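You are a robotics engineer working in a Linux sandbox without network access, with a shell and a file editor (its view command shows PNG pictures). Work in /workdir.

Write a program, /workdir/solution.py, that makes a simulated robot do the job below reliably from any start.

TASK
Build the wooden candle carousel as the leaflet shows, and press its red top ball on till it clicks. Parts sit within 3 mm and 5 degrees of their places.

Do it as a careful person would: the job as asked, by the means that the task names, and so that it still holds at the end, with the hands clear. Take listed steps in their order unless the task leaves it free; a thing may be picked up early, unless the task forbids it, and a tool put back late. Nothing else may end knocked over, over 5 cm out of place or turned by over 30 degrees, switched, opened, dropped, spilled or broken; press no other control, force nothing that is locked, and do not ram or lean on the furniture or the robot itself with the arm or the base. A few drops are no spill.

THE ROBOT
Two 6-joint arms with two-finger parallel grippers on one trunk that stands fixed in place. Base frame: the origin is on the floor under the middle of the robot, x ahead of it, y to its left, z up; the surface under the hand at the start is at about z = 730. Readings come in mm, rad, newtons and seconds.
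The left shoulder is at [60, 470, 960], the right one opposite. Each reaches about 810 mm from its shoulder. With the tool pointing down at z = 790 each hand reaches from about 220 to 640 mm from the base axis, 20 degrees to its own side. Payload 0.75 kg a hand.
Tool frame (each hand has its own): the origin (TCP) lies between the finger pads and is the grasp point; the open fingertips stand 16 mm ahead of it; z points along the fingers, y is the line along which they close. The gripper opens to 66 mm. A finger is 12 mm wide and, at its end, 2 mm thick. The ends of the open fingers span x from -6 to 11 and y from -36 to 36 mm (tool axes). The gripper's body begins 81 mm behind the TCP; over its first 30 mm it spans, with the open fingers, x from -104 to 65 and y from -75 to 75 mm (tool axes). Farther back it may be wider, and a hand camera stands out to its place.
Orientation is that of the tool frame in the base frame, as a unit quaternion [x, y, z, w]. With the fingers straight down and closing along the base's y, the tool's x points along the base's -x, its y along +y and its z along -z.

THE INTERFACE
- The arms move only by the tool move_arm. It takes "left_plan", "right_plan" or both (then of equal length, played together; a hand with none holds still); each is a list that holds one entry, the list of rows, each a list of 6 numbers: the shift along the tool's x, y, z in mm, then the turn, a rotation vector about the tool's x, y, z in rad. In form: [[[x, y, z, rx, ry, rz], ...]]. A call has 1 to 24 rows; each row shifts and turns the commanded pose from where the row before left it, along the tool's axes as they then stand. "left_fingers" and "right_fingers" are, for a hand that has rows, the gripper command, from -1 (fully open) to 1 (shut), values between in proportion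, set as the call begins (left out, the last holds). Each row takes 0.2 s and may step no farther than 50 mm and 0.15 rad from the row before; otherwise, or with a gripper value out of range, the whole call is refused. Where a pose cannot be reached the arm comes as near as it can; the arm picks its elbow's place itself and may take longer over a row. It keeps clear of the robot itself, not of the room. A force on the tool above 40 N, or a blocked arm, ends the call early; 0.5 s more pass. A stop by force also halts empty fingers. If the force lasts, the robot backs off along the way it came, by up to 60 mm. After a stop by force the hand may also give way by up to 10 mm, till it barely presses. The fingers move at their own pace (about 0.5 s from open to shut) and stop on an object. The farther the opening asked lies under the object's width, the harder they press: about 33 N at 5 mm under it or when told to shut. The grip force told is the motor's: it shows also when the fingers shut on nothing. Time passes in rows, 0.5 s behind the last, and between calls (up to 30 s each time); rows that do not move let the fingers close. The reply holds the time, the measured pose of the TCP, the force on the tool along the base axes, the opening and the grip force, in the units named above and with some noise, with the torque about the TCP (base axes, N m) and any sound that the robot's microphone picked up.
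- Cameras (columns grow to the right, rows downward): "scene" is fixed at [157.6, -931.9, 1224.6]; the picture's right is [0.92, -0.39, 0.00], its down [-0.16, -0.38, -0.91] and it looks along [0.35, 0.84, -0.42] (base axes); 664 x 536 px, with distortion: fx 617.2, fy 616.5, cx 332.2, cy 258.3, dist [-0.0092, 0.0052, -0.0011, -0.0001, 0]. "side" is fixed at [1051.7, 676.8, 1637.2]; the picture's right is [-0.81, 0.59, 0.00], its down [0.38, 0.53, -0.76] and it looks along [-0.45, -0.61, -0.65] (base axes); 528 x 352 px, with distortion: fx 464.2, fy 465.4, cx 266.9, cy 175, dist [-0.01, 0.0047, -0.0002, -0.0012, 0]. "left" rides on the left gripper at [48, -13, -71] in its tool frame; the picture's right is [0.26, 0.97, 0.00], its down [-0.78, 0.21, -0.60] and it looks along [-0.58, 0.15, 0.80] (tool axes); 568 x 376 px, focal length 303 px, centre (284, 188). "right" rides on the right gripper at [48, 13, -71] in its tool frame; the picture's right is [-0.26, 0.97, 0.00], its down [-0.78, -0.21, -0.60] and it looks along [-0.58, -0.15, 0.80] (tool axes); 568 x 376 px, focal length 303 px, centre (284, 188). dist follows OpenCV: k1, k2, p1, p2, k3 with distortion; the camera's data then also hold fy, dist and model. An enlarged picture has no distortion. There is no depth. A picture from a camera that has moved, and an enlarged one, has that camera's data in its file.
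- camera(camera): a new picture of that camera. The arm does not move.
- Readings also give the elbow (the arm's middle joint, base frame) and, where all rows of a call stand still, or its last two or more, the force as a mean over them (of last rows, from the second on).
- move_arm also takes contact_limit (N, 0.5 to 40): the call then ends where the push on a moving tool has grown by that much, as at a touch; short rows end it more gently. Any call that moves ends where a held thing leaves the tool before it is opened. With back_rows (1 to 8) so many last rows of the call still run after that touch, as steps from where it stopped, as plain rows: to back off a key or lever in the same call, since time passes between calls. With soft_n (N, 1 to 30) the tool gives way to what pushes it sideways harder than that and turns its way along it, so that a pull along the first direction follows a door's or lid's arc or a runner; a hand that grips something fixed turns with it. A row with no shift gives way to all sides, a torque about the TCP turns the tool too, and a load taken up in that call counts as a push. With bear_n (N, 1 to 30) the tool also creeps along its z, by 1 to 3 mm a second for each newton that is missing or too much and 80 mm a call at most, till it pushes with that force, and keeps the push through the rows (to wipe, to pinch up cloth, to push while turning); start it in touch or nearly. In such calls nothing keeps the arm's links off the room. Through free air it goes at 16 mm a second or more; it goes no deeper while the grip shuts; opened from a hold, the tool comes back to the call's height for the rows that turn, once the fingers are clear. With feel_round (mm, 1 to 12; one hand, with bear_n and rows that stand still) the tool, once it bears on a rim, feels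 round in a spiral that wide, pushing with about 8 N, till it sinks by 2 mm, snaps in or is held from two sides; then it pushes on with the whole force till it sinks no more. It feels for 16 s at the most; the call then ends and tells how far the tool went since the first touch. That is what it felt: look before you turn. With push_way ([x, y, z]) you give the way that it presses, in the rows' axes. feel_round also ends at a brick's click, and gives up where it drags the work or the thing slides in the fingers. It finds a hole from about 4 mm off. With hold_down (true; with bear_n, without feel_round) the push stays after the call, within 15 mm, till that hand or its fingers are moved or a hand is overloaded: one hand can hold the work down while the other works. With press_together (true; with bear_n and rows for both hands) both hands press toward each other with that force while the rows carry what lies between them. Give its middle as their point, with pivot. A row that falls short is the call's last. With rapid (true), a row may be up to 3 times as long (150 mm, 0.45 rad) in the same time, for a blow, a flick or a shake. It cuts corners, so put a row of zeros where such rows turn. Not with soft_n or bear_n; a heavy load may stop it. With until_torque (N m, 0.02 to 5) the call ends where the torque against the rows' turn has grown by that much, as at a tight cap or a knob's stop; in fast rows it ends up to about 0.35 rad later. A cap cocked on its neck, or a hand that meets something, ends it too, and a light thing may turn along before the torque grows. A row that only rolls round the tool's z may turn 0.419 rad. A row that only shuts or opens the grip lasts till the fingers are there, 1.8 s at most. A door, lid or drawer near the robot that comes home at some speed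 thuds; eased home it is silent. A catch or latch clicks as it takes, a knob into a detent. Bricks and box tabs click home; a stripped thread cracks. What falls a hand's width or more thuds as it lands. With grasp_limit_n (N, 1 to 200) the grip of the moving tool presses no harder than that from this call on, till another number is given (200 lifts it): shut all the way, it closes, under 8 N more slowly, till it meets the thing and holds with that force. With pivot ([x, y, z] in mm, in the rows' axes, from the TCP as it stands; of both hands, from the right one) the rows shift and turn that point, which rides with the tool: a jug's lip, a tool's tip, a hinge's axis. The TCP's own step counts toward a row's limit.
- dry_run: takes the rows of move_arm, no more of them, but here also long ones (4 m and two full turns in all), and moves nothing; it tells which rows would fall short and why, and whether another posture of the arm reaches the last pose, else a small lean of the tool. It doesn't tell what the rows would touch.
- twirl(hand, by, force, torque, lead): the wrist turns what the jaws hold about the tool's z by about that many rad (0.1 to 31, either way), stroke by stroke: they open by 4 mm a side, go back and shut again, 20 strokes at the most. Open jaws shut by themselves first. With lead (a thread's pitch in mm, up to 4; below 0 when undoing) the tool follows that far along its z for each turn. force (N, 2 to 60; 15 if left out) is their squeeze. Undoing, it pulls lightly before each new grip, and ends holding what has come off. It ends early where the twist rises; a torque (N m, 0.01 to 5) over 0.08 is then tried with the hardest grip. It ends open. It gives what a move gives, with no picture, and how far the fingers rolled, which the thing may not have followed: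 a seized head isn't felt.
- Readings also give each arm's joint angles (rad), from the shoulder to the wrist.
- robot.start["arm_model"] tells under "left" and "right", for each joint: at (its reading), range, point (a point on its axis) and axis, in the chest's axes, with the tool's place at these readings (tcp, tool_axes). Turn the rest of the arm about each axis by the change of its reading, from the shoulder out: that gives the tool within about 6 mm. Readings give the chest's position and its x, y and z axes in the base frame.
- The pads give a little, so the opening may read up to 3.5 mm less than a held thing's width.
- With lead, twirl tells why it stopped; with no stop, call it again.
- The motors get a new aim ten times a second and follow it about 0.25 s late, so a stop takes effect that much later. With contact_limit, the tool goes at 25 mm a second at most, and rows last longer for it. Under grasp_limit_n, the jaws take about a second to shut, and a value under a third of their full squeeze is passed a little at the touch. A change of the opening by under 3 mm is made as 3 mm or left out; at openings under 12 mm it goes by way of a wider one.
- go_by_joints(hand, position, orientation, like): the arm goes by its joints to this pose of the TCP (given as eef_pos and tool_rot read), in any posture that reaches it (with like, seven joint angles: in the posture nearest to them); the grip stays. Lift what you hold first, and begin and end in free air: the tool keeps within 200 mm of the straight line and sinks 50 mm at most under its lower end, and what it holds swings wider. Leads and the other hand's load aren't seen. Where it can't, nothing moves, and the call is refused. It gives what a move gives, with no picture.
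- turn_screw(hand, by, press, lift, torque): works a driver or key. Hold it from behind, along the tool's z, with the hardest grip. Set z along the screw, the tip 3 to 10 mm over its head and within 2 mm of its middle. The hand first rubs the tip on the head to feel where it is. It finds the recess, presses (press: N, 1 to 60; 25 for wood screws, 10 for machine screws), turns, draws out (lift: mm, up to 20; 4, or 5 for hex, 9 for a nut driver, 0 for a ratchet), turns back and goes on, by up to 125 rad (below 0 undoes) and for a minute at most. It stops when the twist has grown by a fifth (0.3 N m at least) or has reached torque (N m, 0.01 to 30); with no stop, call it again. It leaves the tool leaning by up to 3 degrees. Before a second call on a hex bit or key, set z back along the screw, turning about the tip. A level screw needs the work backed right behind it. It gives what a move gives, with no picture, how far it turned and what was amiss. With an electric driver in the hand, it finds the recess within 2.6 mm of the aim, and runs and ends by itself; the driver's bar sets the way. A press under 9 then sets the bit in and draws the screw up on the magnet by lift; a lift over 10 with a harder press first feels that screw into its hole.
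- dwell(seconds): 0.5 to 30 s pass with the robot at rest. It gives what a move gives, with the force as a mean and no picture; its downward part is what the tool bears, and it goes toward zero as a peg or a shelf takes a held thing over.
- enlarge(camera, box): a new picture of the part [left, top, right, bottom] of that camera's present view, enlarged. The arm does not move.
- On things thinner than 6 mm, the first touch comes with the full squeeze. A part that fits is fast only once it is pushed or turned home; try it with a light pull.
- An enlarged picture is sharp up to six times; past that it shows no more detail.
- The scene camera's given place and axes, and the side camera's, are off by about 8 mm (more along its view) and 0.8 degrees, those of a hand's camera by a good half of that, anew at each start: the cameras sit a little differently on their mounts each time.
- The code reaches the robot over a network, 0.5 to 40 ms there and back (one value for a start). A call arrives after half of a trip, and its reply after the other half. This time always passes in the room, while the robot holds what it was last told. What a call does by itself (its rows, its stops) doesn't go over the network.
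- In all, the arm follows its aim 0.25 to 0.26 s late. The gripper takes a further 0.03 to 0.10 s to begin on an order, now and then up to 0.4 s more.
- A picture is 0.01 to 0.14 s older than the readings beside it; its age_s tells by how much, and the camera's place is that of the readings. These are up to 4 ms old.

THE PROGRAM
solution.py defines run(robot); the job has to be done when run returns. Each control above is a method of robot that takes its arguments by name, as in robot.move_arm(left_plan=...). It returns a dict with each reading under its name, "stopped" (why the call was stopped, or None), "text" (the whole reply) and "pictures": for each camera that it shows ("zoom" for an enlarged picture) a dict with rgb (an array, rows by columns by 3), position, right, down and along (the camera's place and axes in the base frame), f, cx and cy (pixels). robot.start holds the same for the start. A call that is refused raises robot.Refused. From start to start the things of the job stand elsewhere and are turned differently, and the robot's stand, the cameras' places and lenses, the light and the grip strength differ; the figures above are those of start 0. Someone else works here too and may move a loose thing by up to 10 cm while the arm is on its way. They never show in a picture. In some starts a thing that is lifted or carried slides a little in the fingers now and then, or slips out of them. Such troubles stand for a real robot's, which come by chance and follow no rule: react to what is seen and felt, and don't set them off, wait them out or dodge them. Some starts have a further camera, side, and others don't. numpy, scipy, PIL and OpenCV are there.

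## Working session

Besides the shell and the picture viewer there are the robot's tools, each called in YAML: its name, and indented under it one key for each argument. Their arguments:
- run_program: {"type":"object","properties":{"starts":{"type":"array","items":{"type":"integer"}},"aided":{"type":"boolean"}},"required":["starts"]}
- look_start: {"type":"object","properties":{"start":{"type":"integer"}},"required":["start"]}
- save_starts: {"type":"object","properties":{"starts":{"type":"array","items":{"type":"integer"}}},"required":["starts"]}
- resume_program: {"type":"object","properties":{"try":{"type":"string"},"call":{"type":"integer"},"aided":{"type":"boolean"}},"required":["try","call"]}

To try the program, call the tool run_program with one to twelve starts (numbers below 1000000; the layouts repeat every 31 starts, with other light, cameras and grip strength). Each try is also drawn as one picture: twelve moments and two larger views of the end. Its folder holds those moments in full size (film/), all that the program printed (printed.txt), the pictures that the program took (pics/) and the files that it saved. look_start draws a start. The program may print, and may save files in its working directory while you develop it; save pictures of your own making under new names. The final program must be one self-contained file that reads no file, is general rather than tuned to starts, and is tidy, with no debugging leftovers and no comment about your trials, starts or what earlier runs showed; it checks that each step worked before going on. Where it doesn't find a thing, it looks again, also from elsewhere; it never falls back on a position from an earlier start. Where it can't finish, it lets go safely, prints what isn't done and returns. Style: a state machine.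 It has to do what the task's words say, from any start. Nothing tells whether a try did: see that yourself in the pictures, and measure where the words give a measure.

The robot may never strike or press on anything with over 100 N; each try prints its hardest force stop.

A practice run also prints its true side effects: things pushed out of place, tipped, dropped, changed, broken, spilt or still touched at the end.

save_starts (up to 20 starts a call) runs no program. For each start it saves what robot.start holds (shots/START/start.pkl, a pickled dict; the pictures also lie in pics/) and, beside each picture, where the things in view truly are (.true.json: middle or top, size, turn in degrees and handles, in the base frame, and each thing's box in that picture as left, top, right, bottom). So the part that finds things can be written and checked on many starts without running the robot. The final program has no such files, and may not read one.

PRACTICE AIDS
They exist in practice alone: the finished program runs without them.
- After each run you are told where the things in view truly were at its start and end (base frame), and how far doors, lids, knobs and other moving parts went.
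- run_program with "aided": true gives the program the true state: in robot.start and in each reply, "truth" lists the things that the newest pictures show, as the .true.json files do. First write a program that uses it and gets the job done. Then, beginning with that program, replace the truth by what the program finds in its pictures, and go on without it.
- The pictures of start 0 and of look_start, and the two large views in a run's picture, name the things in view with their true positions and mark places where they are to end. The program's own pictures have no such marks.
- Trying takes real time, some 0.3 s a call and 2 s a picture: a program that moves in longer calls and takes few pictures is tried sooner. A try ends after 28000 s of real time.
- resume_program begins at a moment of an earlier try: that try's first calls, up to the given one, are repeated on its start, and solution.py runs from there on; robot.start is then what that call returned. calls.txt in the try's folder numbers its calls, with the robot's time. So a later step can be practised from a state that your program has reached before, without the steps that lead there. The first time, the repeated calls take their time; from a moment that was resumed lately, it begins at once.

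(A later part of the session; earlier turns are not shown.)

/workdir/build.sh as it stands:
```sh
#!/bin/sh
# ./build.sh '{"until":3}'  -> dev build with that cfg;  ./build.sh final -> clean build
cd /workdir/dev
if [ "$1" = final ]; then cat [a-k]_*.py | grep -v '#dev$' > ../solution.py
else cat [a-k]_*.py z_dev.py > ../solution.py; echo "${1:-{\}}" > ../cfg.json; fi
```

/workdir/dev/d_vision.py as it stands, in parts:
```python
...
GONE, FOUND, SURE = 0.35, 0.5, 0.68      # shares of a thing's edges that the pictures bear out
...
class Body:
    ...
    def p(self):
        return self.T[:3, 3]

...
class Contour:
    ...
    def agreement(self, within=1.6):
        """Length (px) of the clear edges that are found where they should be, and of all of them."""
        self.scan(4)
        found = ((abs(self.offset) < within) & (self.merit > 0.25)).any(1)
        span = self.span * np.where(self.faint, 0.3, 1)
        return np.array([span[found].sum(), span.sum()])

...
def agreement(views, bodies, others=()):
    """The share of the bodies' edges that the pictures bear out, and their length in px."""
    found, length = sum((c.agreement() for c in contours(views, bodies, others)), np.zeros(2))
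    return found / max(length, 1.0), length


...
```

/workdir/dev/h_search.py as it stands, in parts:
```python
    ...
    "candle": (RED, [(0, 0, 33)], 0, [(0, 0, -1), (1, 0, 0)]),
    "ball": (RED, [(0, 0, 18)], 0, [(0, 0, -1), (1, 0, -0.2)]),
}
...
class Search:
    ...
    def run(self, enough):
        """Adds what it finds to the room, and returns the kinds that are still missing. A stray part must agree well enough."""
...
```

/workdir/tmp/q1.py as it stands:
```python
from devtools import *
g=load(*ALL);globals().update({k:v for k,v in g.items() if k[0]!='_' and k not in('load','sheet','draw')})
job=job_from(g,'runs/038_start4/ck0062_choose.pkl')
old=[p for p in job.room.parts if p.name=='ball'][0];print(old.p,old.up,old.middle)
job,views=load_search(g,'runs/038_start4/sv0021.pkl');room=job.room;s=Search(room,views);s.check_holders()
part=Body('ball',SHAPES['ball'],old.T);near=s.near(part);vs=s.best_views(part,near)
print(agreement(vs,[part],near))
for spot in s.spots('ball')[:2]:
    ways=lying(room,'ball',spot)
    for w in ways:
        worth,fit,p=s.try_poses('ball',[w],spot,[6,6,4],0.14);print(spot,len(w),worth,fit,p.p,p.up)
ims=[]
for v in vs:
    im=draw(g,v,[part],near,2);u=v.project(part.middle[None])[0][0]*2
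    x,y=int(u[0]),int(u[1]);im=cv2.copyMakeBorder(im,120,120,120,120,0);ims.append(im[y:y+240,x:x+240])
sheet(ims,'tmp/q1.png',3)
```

```bash
cd /workdir && sed -i 's|"ball": (RED, \[(0, 0, 18)\], 0, \[(0, 0, -1), (1, 0, -0.2)\]),|"ball": (RED, [(0, 0, 21)], 0, [(0, 0, -1), (1, 0, -0.2), (1, 0, 0.5), (0.5, 0, 1)]),|' dev/h_search.py && cat >> tmp/q1.py <<'EOF'
print(s.run(SURE))
ball=[p for p in room.parts if p.name=='ball'][0];print(ball.p,ball.up,agreement(vs,[ball],near))
EOF
./py tmp/q1.py; timeout 400 ./py tmp/p5.py 038_start10 0 "ball"; cat dev/i_plan.py
```

```text
[313.26  48.57 740.71] [-0.88 -0.47  0.  ] [299.    41.01 740.72]
(np.float64(0.5048465266558967), np.float64(495.19999999999993))
[296.  40. 744.] 1 51.20000000000002 0.4642857142857143 [296.65  35.15 719.99] [-0.11  0.17  0.98]
[296.  40. 744.] 18 87.98000000000002 0.5424321959755031 [313.13  34.19 731.88] [-0.88  0.22  0.43]
[296.  40. 744.] 18 204.56 0.7571656050955414 [307.33  50.46 753.07] [-0.61 -0.55 -0.57]
[296.  40. 744.] 18 85.18 0.5186064924782264 [306.69  47.89 755.76] [-0.58 -0.42 -0.7 ]
[312.  60. 752.] 1 -55.999999999999986 0.23333333333333334 [301.46  53.03 727.97] [ 0.02 -0.26  0.96]
[312.  60. 752.] 18 6.139999999999979 0.3620015637216575 [282.66  38.45 742.98] [0.93 0.26 0.24]
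[312.  60. 752.] 18 42.720000000000006 0.4366883116883117 [295.6   58.35 750.96] [-0.05 -0.89 -0.45]
[312.  60. 752.] 18 -5.339999999999994 0.33787465940054495 [303.06  43.46 753.56] [-0.17  0.45 -0.88]
[]
[307.25  50.43 752.9 ] [-0.6  -0.57 -0.57] (np.float64(0.7589784517158819), np.float64(501.2))
ball 51s (0, 0, -1):2,2,2,2 | (1, 0, -0.2):3,10,3,3 | (1, 0, 0.5):11,3,13,13 | (0.5, 0, 1):12,12,12,12


# ---------------------------------------------------------------- what goes where, and how it is held

class Place:
    """Where a part belongs: its pose on the thing that bears it, and the heights over it at which it threads in."""

    def __init__(self, kind, host, T, *gates):
        self.kind, self.host, self.T, self.gates, self.depth = kind, host, T, gates, gates[0]


PLACES = ([Place("turntable", "base", stood(0, 0, 17.8, 60 * DEG), 10.2)]
          + [Place("tree", "turntable", pose(polar(PEG_RING, a, 17.8)), 7.2) for a in THIRDS]
          + [Place("post", "base", pose(polar(SOCKET_RING, a, 18.45)), 9.6) for a in THIRDS]
          + [Place("frame", "base", stood(0, 0, 152.9), 45.4, 18.7, 9.6)]
          + [Place("candle", "base", pose(polar(CUP_RING, a + np.pi, 16.25)), 12.75) for a in THIRDS]
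          + [Place("hub", "turntable", stood(0, 0, 153.8, -30 * DEG), 26.7)]
          + [Place("vane", "hub", spin(a) @ stood(SLOT_RING, 0, 18), 11.4) for a in SIXTHS]
          + [Place("ball", "hub", stood(0, 0, 19.4), 7.3)])
HOVER, STAND_OFF, LIFT = 16.0, 42.0, 30.0      # over a place, short of a grasp, and out of a holder
PLAY = 12.0                                    # how much wider than a part the fingers open
HANDOVER_COST, TURNING_COST, DETOUR_COST = 5.0, 2.0, 25.0
# Ways to take a part, each with its cost, the fingers' play, and the degrees by which they lean to one side.
MAKESHIFTS = [(0, PLAY, 0), (1.5, 7, 0)] + [(cost, play, side * lean) for side in (-1, 1)
                                            for cost, play, lean in [(2, PLAY, 1.3), (2, 11, 14), (3.5, 8, 20), (5, 9, 27)]]
ORIENTATIONS = Rotation.random(500, random_state=0).as_matrix()


class Grasps:
    """The ways to hold a kind of part: poses of the tool in its frame, apart from the turns that repeat its shape."""

    def __init__(self, kind, spots, tilts, reaches, sides=24, slant=0):
        """Each spot is (x, z, roll about x, width, cost); the tips go past it by one of the reaches.

        A round part is tried from so many sides. Fingers that tilt less than the slant hold it less well."""
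        shape, repeats = SHAPES[kind], LOOKS[kind][2] or sides
        self.turns = spin(np.arange(repeats) * 2 * np.pi / repeats)
        round_spot = spots[0][0] == 0
        k, tilt, reach, offset, flip = grid(range(len(spots)), np.multiply(tilts, DEG), reaches,
                                            np.arange(0, 360 / repeats, 15 if round_spot else 360) * DEG, [0] if round_spot else [0, np.pi])
        x, z, roll, self.width, cost = np.array(spots, float)[k].T
        self.pad = np.column_stack([PAD_X + 0 * x, 0 * x, TIP - reach])
        aim = axis_turn(0, roll * DEG) @ axis_turn(1, np.pi + tilt)
        self.T = spin(offset) @ pose(np.c_[x, 0 * x, z], aim) @ spin(flip) @ pose(-self.pad)
        self.cost = cost + 0.25 * tilt ** 2 + 0.2 * (max(reaches) - reach) + 1.5 * (abs(tilt) < slant * DEG)
        skin = cKDTree(shape.skin)
        for i, T in enumerate(self.T):
            for back, extra in ((0, 3), (10, PLAY), (20, PLAY), (35, PLAY)):
                points = apply(T, hand_points(self.width[i] + extra) - back * Z)
                if (skin.query(points)[0] - HAND_SPHERES[:, 3]).min() < 0.3:
                    self.cost[i] = np.inf
            local = apply(inv(T), shape.skin)          # what stands out beside the gripped faces must not come between the fingers
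            wider = local[abs(local[:, 1]) > self.width[i] / 2 + 0.35]
            if (cdist(wider, hand_points(self.width[i])) - HAND_SPHERES[:, 3]).min(initial=np.inf) < 1.2:
                self.cost[i] = np.inf
        keep = np.isfinite(self.cost)
        self.T, self.width, self.pad, self.cost = self.T[keep], self.width[keep], self.pad[keep], self.cost[keep]


TILTS, ALL_ROUND = np.arange(-105, 106, 15), np.arange(-180, 180, 15)
GRASPS = {
    "turntable": Grasps("turntable", [(0, 135, 0, 10, 0), (0, 90, 0, 10, 0.2)], TILTS, [8]),
    "tree": Grasps("tree", [(0, 23.5, 0, 20.2, 0), (0, 34.5, 0, 18, 1.0)], TILTS, [6]),
    "post": Grasps("post", [(0, 126, 0, 14.1, 0), (0, 72, 0, 14.3, 0.3)], TILTS, [8, 4]),
    "frame": Grasps("frame", [(27, 5, 0, 15.8, 0), (37, 5, 0, 15.8, 0.4)], ALL_ROUND, [5, 1.5]),
    "candle": Grasps("candle", [(0, 50, 0, 13.9, 0), (0, 57, 0, 13.9, 0.2), (0, 32, 0, 13.9, 0.5)], np.arange(-90, 91, 7.5), [8, 4], 72),
    "hub": Grasps("hub", [(0, 10, 0, 54, 0)], ALL_ROUND, [6, 3], slant=25),
    "vane": Grasps("vane", [(25, 4.7, 0, 12.2, 0), (20, 4.7, 0, 12.2, 0), (14, 4.7, 0, 12.2, 0), (5, 4.7, 0, 12.2, 0.7),
                            (3, 6.2, 0, 12.2, 4), (20, 4.7, 90, 9.4, 4)], np.r_[ALL_ROUND, 37.5, -37.5], [4.7, 1]),
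    "ball": Grasps("ball", [(0, 21.4, 0, 21.8, 0), (0, 6, 0, 14.1, 2)], np.arange(-135, 136, 15), [6, 3]),
}


def crowding(gap):
    """The cost of working with so little room (mm)."""
    with np.errstate(divide="ignore"):
        return np.where(gap > 1.2, 4 / gap + 14 / gap ** 2, np.inf)


def work_cost(space, tools, widths, rise, play=PLAY):
    """The cost of working at each pose of the tool, from which it also backs off and rises."""
    arm, shape = space.arm, tools.shape[:-2]
    tools, widths = tools.reshape(-1, 4, 4), np.broadcast_to(widths, shape).ravel()
    ways = [tools @ pose(-back * Z) for back in (0, 15, STAND_OFF)] + [shifted(tools, share * rise * Z) for share in (0.4, 1)]
    q = arm.solve(np.array(ways))
    cost = arm.strain(q).max(0)
    cost[~(abs(q - q[0]).max((0, 2)) < 0.8)] = np.inf
    gap = np.full(len(cost), np.inf)
    for width in np.unique(widths):
        for postures, slack in zip(q, (0, 0.5, 3, 0, 1)):
            some = np.isfinite(cost) & (widths == width) & (gap > 1.2)
            if some.any():
                gap[some] = np.minimum(gap[some], space.clearance(postures[some], min(width + play, OPEN)) - slack)
    return (cost + crowding(gap)).reshape(shape)


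def hemmed_in(space, tools):
    """Whether a hand that has backed off from each of these poses can get away neither upward nor backward."""
    off = tools @ pose(-STAND_OFF * Z)
    q = space.arm.solve(np.array([[shifted(off, far * Z), off @ pose(-far * Z)] for far in (35, 70)]))
    return space.clearance(np.nan_to_num(q), 30).min(0).max(0) < 10


def best_stroke(room, rotor, angle):
    """How to turn a rotor by as much of an angle as one stroke can: the angle, and the hold on it or on what it bears."""
    handles = room.built("vane") or [rotor] if rotor.name == "hub" else room.built("ball") * room.clicked + [rotor]
    shares = np.linspace(0, 1, int(abs(angle) / (22 * DEG)) + 2)[1:]
    best = (np.inf, 0, None)
    for arm in room.arms:
        fixed = Space(room, arm, [rotor, *room.riders(rotor)], False)
        for part in handles:
            grasps = GRASPS[part.name]
            tools = part.T @ grasps.turns @ grasps.T[:, None]
            costs = work_cost(Space(room, arm, [part], False), tools, grasps.width[:, None], 0) + grasps.cost[:, None]
            i, k = np.unravel_index(np.argsort(costs, None)[:min(150, np.isfinite(costs).sum())], costs.shape)
            cost, before = costs[i, k], arm.solve(tools[i, k])
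            for share in shares if len(i) else ():
                turned = nudged(tools[i, k], np.r_[0, 0, 0, angle * share * Z], rotor.p)
                q = arm.solve(turned)
                cost = np.where(abs(q - before).max(1) < 0.9, np.maximum(cost, work_cost(fixed, turned, grasps.width[i], 0)), np.inf)
                before, n = q, np.argmin(cost)
                best = min(best, (cost[n] + 8 * (1 - share), angle * share, Hold(arm, part, i[n], k[n])), key=first)
    return best[1:]


PARTED, SADDLE = 7.0, np.array([-16.6, 0, 4.7])     # fingers so far apart ride on a ball whose middle lies there


def best_press(room, ball):
    """The hand, and its pose, in which the lower edges of the parted fingers ride on the ball."""
    tilt, azimuth = grid(np.array([62, 68, 74]) * DEG, np.arange(36) * 10 * DEG)
    middle, best = apply(ball.T, 21.4 * Z), (np.inf, None, None)
    tools = pose(middle, axis_turn(2, azimuth) @ axis_turn(1, np.pi + tilt)) @ pose(-SADDLE)
    for arm in room.arms:
        costs = work_cost(Space(room, arm, [ball], False), tools, PARTED, 25, 0) + 3 * abs(tilt - 68 * DEG)
        for k in np.flatnonzero(np.isfinite(costs)):
            q = arm.solve(tools[k])
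            lean = arm.lean(q, -31 * Z, middle)
            best = min(best, (costs[k] + arm.strain(q + lean) + 15 * np.linalg.norm(lean), arm, tools[k]), key=first)
    note("press plan", best[0])  #dev
    if best[1] is None:
        raise Setback("no way to press the ball")
    return best[1:]


def best_lay(room, hold):
    """The pose of the tool at which a held part is best let go, just over a free spot well within a tray."""
    part, turns, space = hold.part, GRASPS[hold.part.name].turns, Space(room, hold.arm, mind_other_arm=False)
    inside = np.column_stack(grid(np.arange(-110, 111, 20), np.arange(-90, 91, 20), [0]))
    spots = np.vstack([apply(room.furniture[tray].T, inside) for tray in TRAYS])
    poses = np.vstack([shifted(way, fall * Z) for spot in spots for way in lying(room, part.name, spot) for fall in (1.5, 5)])
    poses = np.random.default_rng(0).permutation(poses)[:min(6000, 100000 // len(turns))]
    points = apply(poses, part.shape.skin[::6])
    gap = np.minimum(space.cloud.query(points, distance_upper_bound=40)[0].min(1), 40)
    heights = points[..., 2] - TABLE - TRAY_TOP
    overhang = (room.floor(points.reshape(-1, 3), -15) != TABLE + TRAY_TOP).reshape(heights.shape).mean(1)
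    awkward = 30 / gap + 2 * (1 - poses[:, 2, 2]) + heights.mean(1) / 12 + heights.min(1) / 8 + 8 * overhang
    awkward += np.linalg.norm(points.mean(1) - room.base.p, axis=1) / 300
    free = gap > 5
    tools, awkward = (poses[free, None] @ turns @ hold.T).reshape(-1, 4, 4), np.repeat(awkward[free], len(turns))
    guess = hold.arm.strain(hold.arm.solve(tools)) + awkward
    order = np.argsort(guess)[:np.isfinite(guess).sum()]
    for k in range(0, len(order), 2000):
        some = order[k:k + 2000]
        cost = work_cost(space, tools[some], hold.width, LIFT) + awkward[some]
        if np.isfinite(cost).any():
            return tools[some[np.argmin(cost)]]
    raise Setback(f"no room to lay the {part.name} down")


class Hold:
    """One hand's grasp on a part."""

    def __init__(self, arm, part, i, k, skew=np.eye(4), play=PLAY):
        grasps = GRASPS[part.name]
        self.arm, self.part, self.index = arm, part, i
        self.T, self.width, self.pad = skew @ grasps.turns[k] @ grasps.T[i], grasps.width[i], grasps.pad[i]
        self.opened = min(self.width + play, OPEN)

    @property
    def tool(self):
        return self.part.T @ self.T


class Planner:
    """Chooses hands, grasps and places for one kind of part, as the room stands."""

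    def __init__(self, room, kind, may_turn=False):
        self.room, self.kind, self.grasps = room, kind, GRASPS[kind]
        self.places = [place for place in room.open_places() if place.kind == kind]
        self.spaces = {arm: Space(room, arm, [a.held for a in room.arms], False) for arm in room.arms}
        self.offers = {}
        host, angles = room.built(self.places[0].host)[0], np.zeros(1)
        if may_turn and kind in ("tree", "vane"):
            angles = np.arange(-180, 180, ROTORS[host.name] / DEG / 2).round() * DEG
        costs = {arm: [] for arm in room.arms}
        for angle in angles:
            room.spin(host, angle)
            extra = angle and TURNING_COST * (0.7 + abs(angle) / 3 + abs(wrap(angle / ROTORS[host.name], 1)))
            for arm in room.arms:
                costs[arm].append(self.seat_costs(arm, self.grasps.T, self.grasps.width).min(2) + extra)
            room.spin(host, -angle)
        which = list(range(len(self.places)))
        if host is room.base:                          # the hardest place goes first, while its neighbours are still out of the way
            which = [np.argmax(np.min(list(costs.values()), (0, 1, 2)))]
        self.places, costs = [self.places[k] for k in which], {arm: np.array(costs[arm])[..., which].min(2) for arm in room.arms}
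        # For each hand and grasp: the cost of building the part in, and the rotor's turn that this needs.
        self.final = {arm: np.min(costs[arm], 0) + self.grasps.cost for arm in room.arms}
        self.angle = {arm: np.take(angles, np.argmin(costs[arm], 0)) for arm in room.arms}

    def seat_costs(self, arm, grasps, widths):
        """For each grasp, place and turn, the cost of building the part in."""
        seats = np.array([self.room.seat(place) for place in self.places])
        space = Space(self.room, arm, [a.held for a in self.room.arms], False)
        tools = seats[:, None] @ self.grasps.turns @ grasps[:, None, None]
        return work_cost(space, tools, widths[:, None, None], self.places[0].depth + HOVER)

    def best_seat(self, arm):
        """For the part in this hand: the cost, the place, and the part's turn in it."""
        costs = self.seat_costs(arm, inv(arm.grip)[None], np.array([arm.hold.width]))[0]
        j, k = np.unravel_index(np.argmin(costs), costs.shape)
        return costs[j, k], self.places[j], self.grasps.turns[k]

    def picks(self, arm, part, spurned):
        """For each grasp, the cost of taking a part by it, and the hold. Where room is short, the fingers
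        open less, and come at a vane from one side as far as its rack allows."""
        grasps, space, best = self.grasps, Space(self.room, arm, [part], False), {}
        most = 2 if self.room.racked(part) else 30 * (self.kind == "vane")
        for extra, play, lean in sorted(MAKESHIFTS):
            if abs(lean) > most or sum(cost < 3 + extra for cost, _ in best.values()) >= 12:
                continue
            skew = nudged(np.eye(4), np.r_[0, 0, 0, lean * DEG * X], 4.7 * Z)
            tools = part.T @ skew @ grasps.turns @ grasps.T[:, None]
            costs = extra + work_cost(Space(self.room, arm, [], False) if lean else space, tools, grasps.width[:, None], LIFT, play)
            for tool in spurned:
                costs += 3 * (abs(tools - tool) * [1, 1, 1, 0.04] < 0.3).all((-1, -2))
            some = np.flatnonzero(np.isfinite(costs).any(1))
            turns = costs[some].argmin(1)
            for i, k, cost in zip(some, turns, costs[some, turns] + 4 * hemmed_in(space, tools[some, turns])):
                if cost < best.get(i, (np.inf,))[0]:
                    best[i] = cost, Hold(arm, part, i, k, skew, play)
        return best.values()

    def best_pick(self, parts, spurned=()):
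        """The cheapest way to get one of the parts to a place: its cost, the first hold, and the rotor's turn."""
        best, starts, detour = (np.inf, None, 0), {}, DETOUR_COST + np.min(list(self.final.values()))
        for part in parts:
            for arm in self.room.arms:
                for cost, hold in self.picks(arm, part, spurned):
                    i = hold.index
                    best = min(best, (cost + self.final[arm][i], hold, self.angle[arm][i]), (cost + detour, hold, 0), key=first)
                    starts[arm, i] = min(starts.get((arm, i), (np.inf,)), (cost + self.grasps.cost[i], hold), key=first)
        cost, hold, _, onward = self.best_handover(starts.values(), best[0])
        return best if hold is None else (cost, hold, self.angle[onward.arm][onward.index])

    def best_handover(self, starts, limit):
        """The cheapest way under a limit from one of the holds, each with its cost, by way of the other hand.

        Returns the cost, the first hold, the posture in which it offers the part, and the second hold."""
        best, tries = (limit, None, None, None), 0
        pairs = [(cost + HANDOVER_COST + final, hold, j) for cost, hold in starts
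                 for j, final in enumerate(self.final[self.room.other(hold.arm)]) if final < np.inf]
        for cost, hold, j in sorted(pairs, key=first):
            if cost + 2.5 > best[0] or tries > (10 if best[1] else 80):
                break
            poses = inv(hold.T) @ self.grasps.turns @ self.grasps.T[j]
            gaps = self.hand_gaps(hold.width + 6, poses, min(self.grasps.width[j] + PLAY, OPEN))
            ks = [k for k in np.argsort(-gaps)[:8] if gaps[k] > 1.2]
            if ks and cost + 1 + crowding(gaps.max()) < best[0]:
                tries += 1
                extra, q, n = self.meeting(hold, poses[ks], crowding(gaps[ks]))
                best = min(best, (cost + extra, hold, q, Hold(self.room.other(hold.arm), hold.part, j, ks[n])), key=first)
        return best

    @staticmethod
    def hand_gaps(width, poses, other_width):
        """The least gap between a hand and another at each pose in its frame, also as either one backs off."""
        gaps, own = np.full(len(poses), np.inf), hand_points(width)
        for own_back, back in ((0, 0), (0, 15), (0, STAND_OFF), (15, 0), (STAND_OFF, 0)):
            for k in np.flatnonzero(gaps > 1.2):
                apart = cdist(apply(poses[k], hand_points(other_width) - back * Z), own - own_back * Z)
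                gaps[k] = min(gaps[k], (apart - HAND_SPHERES[:, 3] - HAND_SPHERES[:, 3:4]).min() - (own_back + back) / 12)
        return gaps

    def meeting(self, hold, takes, extra):
        """The cost of the best posture in which to offer a part, that posture, and which of the taker's poses suits it."""
        giver, taker = hold.arm, self.room.other(hold.arm)
        if giver not in self.offers:
            spots = self.room.base.p + np.column_stack(grid([-140, -70], [-130, 0, 130], [110, 180, 290]))
            offers = (pose(spots[:, None], ORIENTATIONS) @ pose(-TIP * Z)).reshape(-1, 4, 4)
            cost = work_cost(self.spaces[giver], offers, 20, 0) + (offers[:, 2, 3] - TABLE) / 250
            self.offers[giver] = offers[cost < 3.5], cost[cost < 3.5]
        offers, cost = self.offers[giver]
        tools = offers[:, None] @ takes
        cost = cost[:, None] + extra
        guess = cost + taker.strain(taker.solve(tools))
        m, n = np.unravel_index(np.argsort(guess, None)[:min(80, np.isfinite(guess).sum())], guess.shape)
        if not len(m):
            return np.inf, None, 0
        q, limbs = giver.solve(offers[m]), slice(len(HAND_SPHERES) - 14, None)
        apart = np.linalg.norm(giver.points(q, 30)[:, limbs, None] - taker.points(taker.solve(tools[m, n]), 30)[:, None, limbs], axis=-1)
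        gap = np.minimum((apart - RADII[limbs, None] - RADII[limbs]).min((1, 2)),
                         self.spaces[giver].clearance(q, 30, apply(inv(hold.T), hold.part.shape.skin[::6])))
        total = cost[m, n] + work_cost(self.spaces[taker], tools[m, n], 20, 0) + crowding((gap - 8) / 2)
        k = np.argmin(total)
        return total[k], q[k], n[k]
```

```bash
cd /workdir && ./build.sh final && ./py -c "import solution; print('ok')" && grep -n "note(\|checkpoint\|trace(\|open(\|DEV\|pickle\|#dev" solution.py; wc solution.py; cp solution.py tmp/final_043.py; rm -rf tmp/dev_043; cp -r dev tmp/dev_043
```

```text
ok
  2501  16297 129100 solution.py
```

run_program:
  starts: [20,21]

```text
start 20: the program ran to its end; ended at 1778 s after 1424 calls; force stops 0; side effects: none; picture: runs/043_start20/film.png
truly, at the start (base frame, mm): carousel base middle [485.0, -150.0, 744.0], turned -90.0 degrees; carousel turntable middle [662.0, -425.0, 820.0], turned -101.0 degrees; little fir tree middle [516.0, 56.0, 767.0], turned -91.0 degrees; turned post middle [420.0, -322.0, 811.0], turned -90.0 degrees; small red candle middle [355.0, -322.0, 773.0], turned -90.0 degrees; little fir tree middle [332.0, 50.0, 767.0], turned 153.0 degrees; turned post middle [420.0, -402.0, 811.0], turned -90.0 degrees; small red candle middle [355.0, -402.0, 773.0], turned -90.0 degrees; little fir tree middle [576.0, 28.0, 767.0], turned -91.0 degrees; turned post middle [420.0, -482.0, 811.0], turned -90.0 degrees; small red candle middle [355.0, -482.0, 773.0], turned -90.0 degrees; three-armed top frame middle [542.0, -350.0, 751.0], turned -90.0 degrees; vane hub middle [332.0, -8.0, 747.0], turned -102.0 degrees; wooden vane middle [310.0, 136.0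, 738.0], turned -97.0 degrees; wooden vane middle [404.0, 161.0, 756.0], turned -91.0 degrees; wooden vane middle [450.0, 160.0, 756.0], turned -91.0 degrees
truly, at the end (base frame, mm): carousel base middle [485.0, -150.0, 744.0], turned -90.0 degrees; carousel turntable middle [485.0, -150.0, 838.0], turned -90.0 degrees; little fir tree middle [459.0, -150.0, 795.0], turned -120.0 degrees; turned post middle [456.0, -100.0, 820.0], turned -150.0 degrees; small red candle middle [523.0, -215.0, 781.0], turned -115.0 degrees; little fir tree middle [498.0, -172.0, 795.0], turned 178.0 degrees; turned post middle [456.0, -201.0, 820.0], turned -109.0 degrees; small red candle middle [410.0, -150.0, 781.0], turned 96.0 degrees; little fir tree middle [498.0, -128.0, 795.0], turned 178.0 degrees; turned post middle [543.0, -150.0, 820.0], turned -90.0 degrees; small red candle middle [522.0, -85.0, 781.0], turned -123.0 degrees; three-armed top frame middle [499.0, -150.0, 888.0], turned -89.0 degrees; vane hub middle [485.0, -150.0, 911.0], turned -89.0 degrees; wooden vane middle [485.0, -214.0, 920.0], turned -89.0 degrees; wooden vane middle [484.0, -85.0, 920.0], turned 91.0 degrees; wooden vane middle [540.0, -116.0, 920.0], turned 31.0 degrees
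The carousel is built, and its top ball has clicked on.

start 21: the program ran to its end; ended at 1963 s after 1590 calls; force stops 0; side effects: none; picture: runs/043_start21/film.png
truly, at the start (base frame, mm): carousel base middle [485.0, -100.0, 744.0], turned -90.0 degrees; carousel turntable middle [555.0, -427.0, 829.0], turned -90.0 degrees; little fir tree middle [353.0, 9.0, 759.0], turned 149.0 degrees; turned post middle [420.0, -272.0, 811.0], turned -90.0 degrees; small red candle middle [355.0, -272.0, 773.0], turned -90.0 degrees; little fir tree middle [301.0, 141.0, 759.0], turned -34.0 degrees; turned post middle [420.0, -352.0, 811.0], turned -90.0 degrees; small red candle middle [355.0, -352.0, 773.0], turned -90.0 degrees; little fir tree middle [570.0, 80.0, 767.0], turned -90.0 degrees; turned post middle [420.0, -432.0, 811.0], turned -90.0 degrees; small red candle middle [355.0, -432.0, 773.0], turned -90.0 degrees; three-armed top frame middle [542.0, -300.0, 751.0], turned -90.0 degrees; vane hub middle [370.0, 80.0, 747.0], turned -90.0 degrees; wooden vane middle [350.0, 210.0, 756.0], turned -90.0 degrees; wooden vane middle [396.0, 210.0, 756.0], turned -90.0 degrees; wooden vane middle [442.0, 210.0, 756.0], turned -90.0 degrees
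truly, at the end (base frame, mm): carousel base middle [487.0, -99.0, 744.0], turned -91.0 degrees; carousel turntable middle [487.0, -100.0, 838.0], turned -90.0 degrees; little fir tree middle [500.0, -122.0, 795.0], turned 175.0 degrees; turned post middle [458.0, -49.0, 820.0], turned 94.0 degrees; small red candle middle [524.0, -165.0, 781.0], turned -126.0 degrees; little fir tree middle [500.0, -77.0, 795.0], turned 171.0 degrees; turned post middle [457.0, -150.0, 820.0], turned -120.0 degrees; small red candle middle [412.0, -98.0, 781.0], turned 101.0 degrees; little fir tree middle [461.0, -100.0, 795.0], turned -124.0 degrees; turned post middle [545.0, -100.0, 820.0], turned -121.0 degrees; small red candle middle [525.0, -35.0, 781.0], turned -116.0 degrees; three-armed top frame middle [501.0, -100.0, 888.0], turned -91.0 degrees; vane hub middle [487.0, -100.0, 911.0], turned -154.0 degrees; wooden vane middle [491.0, -35.0, 920.0], turned 86.0 degrees; wooden vane middle [545.0, -71.0, 920.0], turned 26.0 degrees; wooden vane middle [540.0, -136.0, 920.0], turned -34.0 degrees
The carousel is built, and its top ball has clicked on.
```

View /workdir/runs/043_start20/film.png

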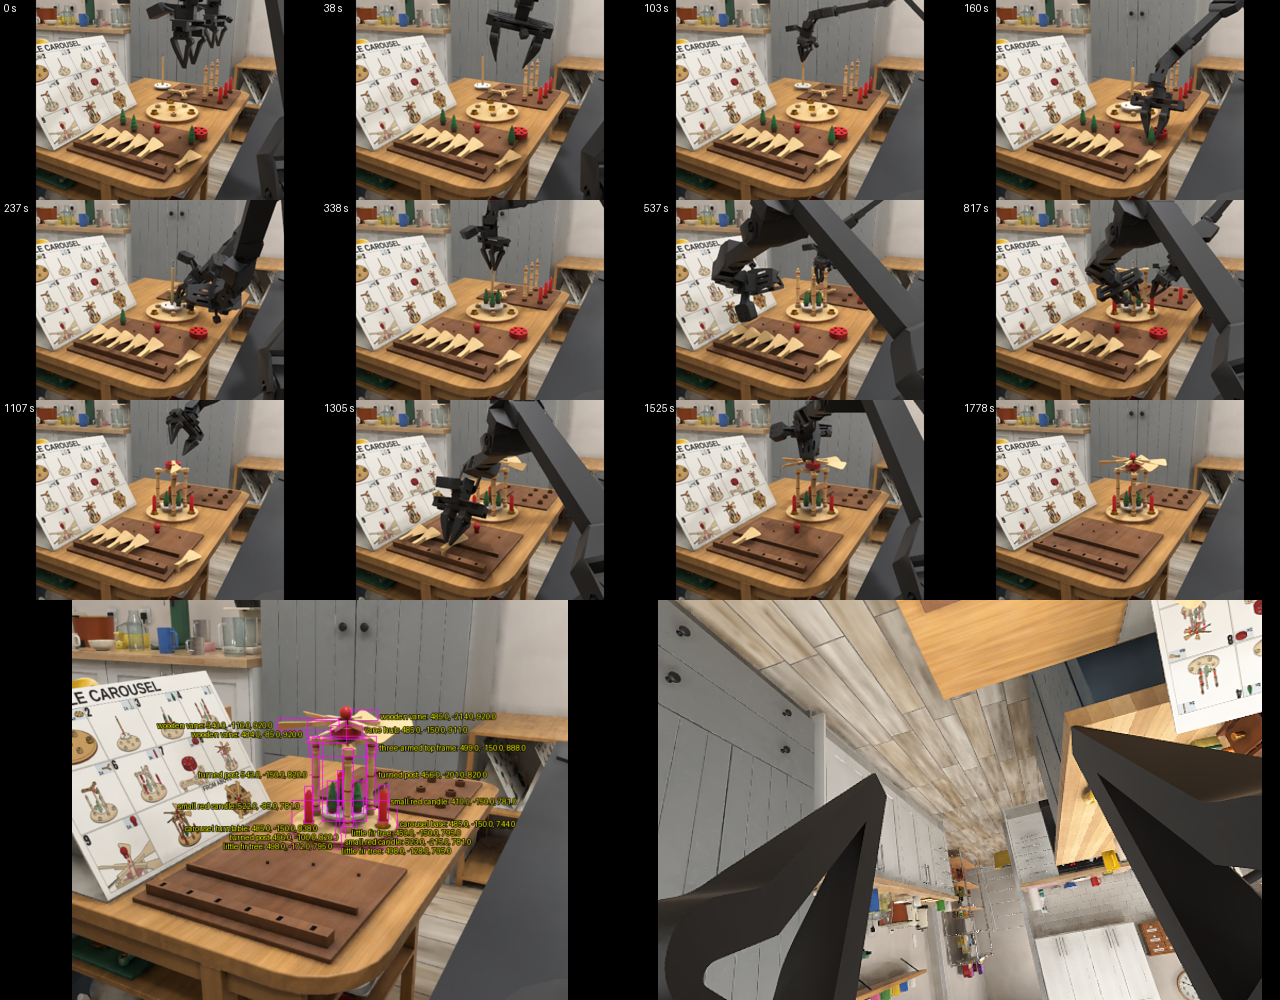

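View /workdir/runs/043_start21/film.png

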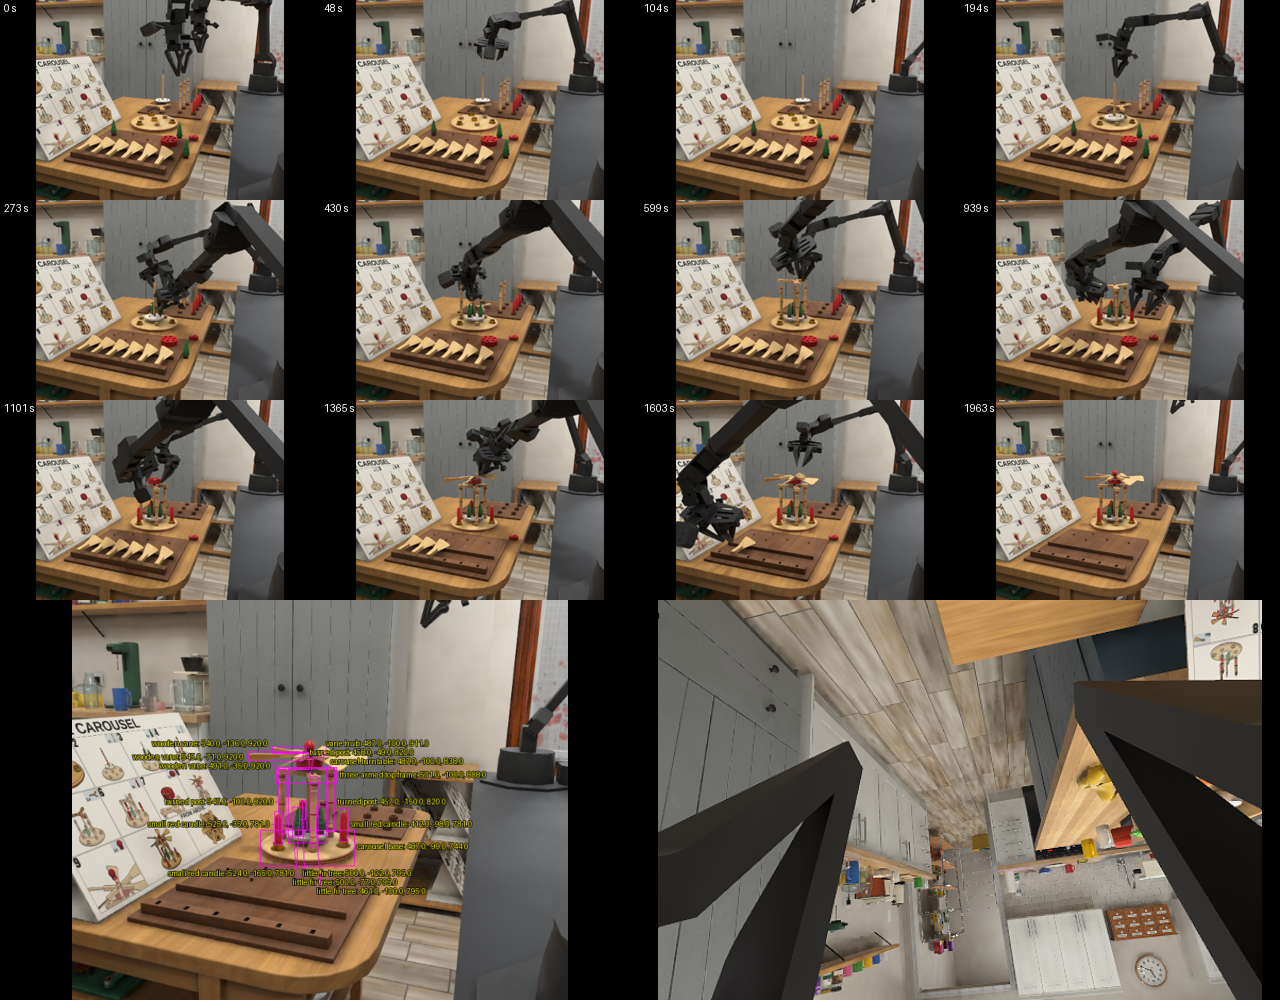

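```bash
cd /workdir && ./build.sh '{}' && cat cfg.json && ./py -c "import solution; print('ok')" && cat sm lg
```

```text
{}
ok
#!/usr/bin/env python3
# sm run...: one line per built part
import sys,re
for r in sys.argv[1:]:
    print(r);cur=None;t0=0
    for l in open(f'/workdir/runs/{r}/log.txt'):
        m=re.match(r'\[(\d+) (\d+)s (\d+)r\] +(.*)',l)
        if not m: print('   ',l.rstrip()[:200]);continue
        c,s,rt,x=int(m[1]),int(m[2]),int(m[3]),m[4]
        if cur is None: cur=dict(c=c,plan='',seen=0,steps=0,push=[],low=1,ev=[])
        if x.startswith('plan'): p=x.split();cur['plan']+=f'{p[1]} {p[3][0]}{p[4]}({p[2]})'+(f'@{p[5]}' if float(p[5]) else '')+' '
        elif x.startswith('seen'): cur['seen']+=1
        elif x.startswith('step'): cur['steps']+=1
        elif x.startswith('push'): cur['push'].append(x.split()[1])
        elif x.startswith('look'): cur['low']=min(cur['low'],float(x.split()[2]))
        elif x.startswith('===== hand'): cur['ev'].append('HO')
        elif x.startswith(('SETBACK','said','EV','missing [\'')): cur['ev'].append(f'{c}:'+x.replace('np.float64','')[:70])
        elif x.startswith('built'):
            print(f" {cur['c']}-{c} {rt-t0}r {cur['plan']}seen{cur['seen']} st{cur['steps']} push{','.join(cur['push'])} low{cur['low']} {x[6:].replace(', ',' ')}",*cur['ev']);cur=None;t0=rt
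    if cur and (cur['plan'] or cur['ev']): print(f" {cur['c']}-{c} {rt-t0}r {cur['plan']}seen{cur['seen']} st{cur['steps']}",*cur['ev'])
    print(f' total {s}s {rt}r')
#!/bin/bash
# lg run [from_call] [lines]: compact log
awk -v f="${2:-0}" '{c=substr($1,2)+0; if (c>=f || $1 !~ /^\[/) print}' /workdir/runs/$1/log.txt | sed -E 's/^\[([0-9]+) [0-9]+s [0-9]+r\]/\1/; s/, / /g' | cut -c1-${W:-170} | grep -v "${V:- look }" | head -${3:-70}
```

run_program:
  starts: [35,1,13,69]

```text
start 35: the program ran to its end; ended at 1240 s after 1116 calls; force stops 0; side effects: none; picture: runs/044_start35/film.png
truly, at the start (base frame, mm): carousel base middle [485.0, -100.0, 744.0], turned -90.0 degrees; carousel turntable middle [672.0, -293.0, 820.0], turned 62.0 degrees; little fir tree middle [510.0, 107.0, 767.0], turned -90.0 degrees; turned post middle [420.0, -272.0, 811.0], turned -90.0 degrees; small red candle middle [355.0, -272.0, 773.0], turned -90.0 degrees; little fir tree middle [304.0, 201.0, 759.0], turned -35.0 degrees; turned post middle [420.0, -352.0, 811.0], turned -90.0 degrees; small red candle middle [355.0, -352.0, 773.0], turned -90.0 degrees; little fir tree middle [570.0, 80.0, 767.0], turned -90.0 degrees; turned post middle [420.0, -432.0, 811.0], turned -90.0 degrees; small red candle middle [355.0, -432.0, 773.0], turned -90.0 degrees; three-armed top frame middle [542.0, -300.0, 751.0], turned -90.0 degrees; vane hub middle [370.0, 80.0, 747.0], turned -90.0 degrees; wooden vane middle [350.0, 210.0, 756.0], turned -90.0 degrees; wooden vane middle [396.0, 210.0, 756.0], turned -90.0 degrees; wooden vane middle [442.0, 210.0, 756.0], turned -90.0 degrees
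truly, at the end (base frame, mm): carousel base middle [485.0, -100.0, 744.0], turned -90.0 degrees; carousel turntable middle [482.0, -91.0, 839.0], turned 31.0 degrees; little fir tree middle [458.0, -96.0, 795.0], turned -147.0 degrees; turned post middle [454.0, -43.0, 821.0], turned 103.0 degrees; small red candle middle [523.0, -165.0, 781.0], turned -115.0 degrees; little fir tree middle [497.0, -117.0, 799.0], turned 16.0 degrees; turned post middle [454.0, -143.0, 821.0], turned -119.0 degrees; small red candle middle [411.0, -100.0, 781.0], turned 101.0 degrees; little fir tree middle [497.0, -73.0, 794.0], turned -164.0 degrees; turned post middle [541.0, -93.0, 821.0], turned -120.0 degrees; small red candle middle [523.0, -35.0, 781.0], turned -121.0 degrees; three-armed top frame middle [496.0, -85.0, 889.0], turned -90.0 degrees; vane hub middle [480.0, -83.0, 911.0], turned -85.0 degrees; wooden vane middle [398.0, 96.0, 744.0], turned 175.0 degrees; wooden vane middle [421.0, -55.0, 912.0], turned 156.0 degrees; wooden vane middle [441.0, 209.0, 756.0], turned -90.0 degrees
Stopped, as the left arm cannot reach there. Not built in: vane, vane, vane, vane, vane, ball

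start 1: the program ran to its end; ended at 1873 s after 1422 calls; force stops 0; side effects: none; picture: runs/044_start1/film.png
truly, at the start (base frame, mm): carousel base middle [435.0, -150.0, 744.0], turned -90.0 degrees; carousel turntable middle [505.0, -477.0, 829.0], turned -90.0 degrees; little fir tree middle [460.0, 57.0, 767.0], turned -90.0 degrees; turned post middle [370.0, -322.0, 811.0], turned -90.0 degrees; small red candle middle [305.0, -322.0, 773.0], turned -90.0 degrees; little fir tree middle [460.0, 2.0, 767.0], turned -90.0 degrees; turned post middle [370.0, -402.0, 811.0], turned -90.0 degrees; small red candle middle [305.0, -402.0, 773.0], turned -90.0 degrees; little fir tree middle [562.0, 15.0, 767.0], turned -106.0 degrees; turned post middle [370.0, -482.0, 811.0], turned -90.0 degrees; small red candle middle [305.0, -482.0, 773.0], turned -90.0 degrees; three-armed top frame middle [492.0, -350.0, 751.0], turned -90.0 degrees; vane hub middle [286.0, -17.0, 747.0], turned -20.0 degrees; wooden vane middle [300.0, 161.0, 756.0], turned -90.0 degrees; wooden vane middle [346.0, 161.0, 756.0], turned -90.0 degrees; wooden vane middle [392.0, 161.0, 756.0], turned -90.0 degrees
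truly, at the end (base frame, mm): carousel base middle [437.0, -149.0, 744.0], turned -90.0 degrees; carousel turntable middle [437.0, -149.0, 838.0], turned -90.0 degrees; little fir tree middle [411.0, -148.0, 795.0], turned -120.0 degrees; turned post middle [408.0, -99.0, 821.0], turned -179.0 degrees; small red candle middle [474.0, -213.0, 781.0], turned -115.0 degrees; little fir tree middle [449.0, -172.0, 795.0], turned 13.0 degrees; turned post middle [408.0, -199.0, 821.0], turned -118.0 degrees; small red candle middle [474.0, -83.0, 781.0], turned -24.0 degrees; little fir tree middle [450.0, -127.0, 795.0], turned -155.0 degrees; turned post middle [495.0, -148.0, 820.0], turned -105.0 degrees; small red candle middle [362.0, -150.0, 781.0], turned 87.0 degrees; three-armed top frame middle [451.0, -149.0, 888.0], turned -90.0 degrees; vane hub middle [437.0, -149.0, 911.0], turned -30.0 degrees; wooden vane middle [381.0, -116.0, 920.0], turned 150.0 degrees; wooden vane middle [493.0, -116.0, 920.0], turned 30.0 degrees; wooden vane middle [437.0, -84.0, 920.0], turned 90.0 degrees
The carousel is built, and its top ball has clicked on.

start 13: the program ran to its end; ended at 1668 s after 1314 calls; force stops 0; side effects: none; picture: runs/044_start13/film.png
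truly, at the start (base frame, mm): carousel base middle [435.0, -50.0, 744.0], turned -90.0 degrees; carousel turntable middle [505.0, -377.0, 829.0], turned -90.0 degrees; little fir tree middle [471.0, 150.0, 767.0], turned -91.0 degrees; turned post middle [370.0, -222.0, 811.0], turned -90.0 degrees; small red candle middle [305.0, -222.0, 773.0], turned -90.0 degrees; little fir tree middle [470.0, 95.0, 767.0], turned -91.0 degrees; turned post middle [370.0, -302.0, 811.0], turned -90.0 degrees; small red candle middle [305.0, -302.0, 773.0], turned -90.0 degrees; little fir tree middle [502.0, 346.0, 759.0], turned -88.0 degrees; turned post middle [370.0, -382.0, 811.0], turned -90.0 degrees; small red candle middle [305.0, -382.0, 773.0], turned -90.0 degrees; three-armed top frame middle [492.0, -250.0, 751.0], turned -90.0 degrees; vane hub middle [302.0, 140.0, 747.0], turned -94.0 degrees; wooden vane middle [313.0, 256.0, 756.0], turned -91.0 degrees; wooden vane middle [359.0, 255.0, 756.0], turned -91.0 degrees; wooden vane middle [405.0, 254.0, 756.0], turned -91.0 degrees
truly, at the end (base frame, mm): carousel base middle [437.0, -49.0, 744.0], turned -90.0 degrees; carousel turntable middle [437.0, -49.0, 838.0], turned 150.0 degrees; little fir tree middle [411.0, -49.0, 795.0], turned -136.0 degrees; turned post middle [408.0, 2.0, 820.0], turned 88.0 degrees; small red candle middle [475.0, 16.0, 781.0], turned -135.0 degrees; little fir tree middle [450.0, -72.0, 795.0], turned 42.0 degrees; turned post middle [407.0, -99.0, 820.0], turned -121.0 degrees; small red candle middle [362.0, -48.0, 781.0], turned 34.0 degrees; little fir tree middle [450.0, -27.0, 795.0], turned -65.0 degrees; turned post middle [495.0, -49.0, 821.0], turned -123.0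 degrees; small red candle middle [474.0, -114.0, 781.0], turned -115.0 degrees; three-armed top frame middle [451.0, -49.0, 888.0], turned -90.0 degrees; vane hub middle [437.0, -49.0, 911.0], turned -151.0 degrees; wooden vane middle [381.0, -16.0, 920.0], turned 149.0 degrees; wooden vane middle [380.0, -81.0, 920.0], turned -151.0 degrees; wooden vane middle [492.0, -83.0, 920.0], turned -31.0 degrees
The carousel is built, and its top ball has clicked on.

start 69: the program ran to its end; ended at 1822 s after 1534 calls; force stops 0; side effects: none; picture: runs/044_start69/film.png
truly, at the start (base frame, mm): carousel base middle [485.0, -100.0, 744.0], turned -90.0 degrees; carousel turntable middle [668.0, -403.0, 820.0], turned 106.0 degrees; little fir tree middle [305.0, 198.0, 759.0], turned 140.0 degrees; turned post middle [420.0, -272.0, 811.0], turned -90.0 degrees; small red candle middle [355.0, -272.0, 773.0], turned -90.0 degrees; little fir tree middle [304.0, 64.0, 759.0], turned 83.0 degrees; turned post middle [420.0, -352.0, 811.0], turned -90.0 degrees; small red candle middle [355.0, -352.0, 773.0], turned -90.0 degrees; little fir tree middle [570.0, 80.0, 767.0], turned -90.0 degrees; turned post middle [420.0, -432.0, 811.0], turned -90.0 degrees; small red candle middle [355.0, -432.0, 773.0], turned -90.0 degrees; three-armed top frame middle [542.0, -300.0, 751.0], turned -90.0 degrees; vane hub middle [370.0, 80.0, 747.0], turned -90.0 degrees; wooden vane middle [350.0, 210.0, 756.0], turned -90.0 degrees; wooden vane middle [396.0, 210.0, 756.0], turned -90.0 degrees; wooden vane middle [442.0, 210.0, 756.0], turned -90.0 degrees
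truly, at the end (base frame, mm): carousel base middle [486.0, -100.0, 744.0], turned -90.0 degrees; carousel turntable middle [486.0, -100.0, 838.0], turned -91.0 degrees; little fir tree middle [500.0, -78.0, 795.0], turned -54.0 degrees; turned post middle [457.0, -50.0, 820.0], turned 105.0 degrees; small red candle middle [524.0, -165.0, 781.0], turned -120.0 degrees; little fir tree middle [498.0, -123.0, 795.0], turned 84.0 degrees; turned post middle [457.0, -151.0, 820.0], turned -121.0 degrees; small red candle middle [411.0, -100.0, 781.0], turned 102.0 degrees; little fir tree middle [460.0, -100.0, 795.0], turned -90.0 degrees; turned post middle [544.0, -100.0, 820.0], turned -119.0 degrees; small red candle middle [524.0, -35.0, 781.0], turned -115.0 degrees; three-armed top frame middle [501.0, -100.0, 888.0], turned -90.0 degrees; vane hub middle [486.0, -100.0, 911.0], turned 89.0 degrees; wooden vane middle [485.0, -165.0, 920.0], turned -91.0 degrees; wooden vane middle [542.0, -134.0, 920.0], turned -31.0 degrees; wooden vane middle [543.0, -69.0, 920.0], turned 29.0 degrees
The carousel is built, and its top ball has clicked on.
```

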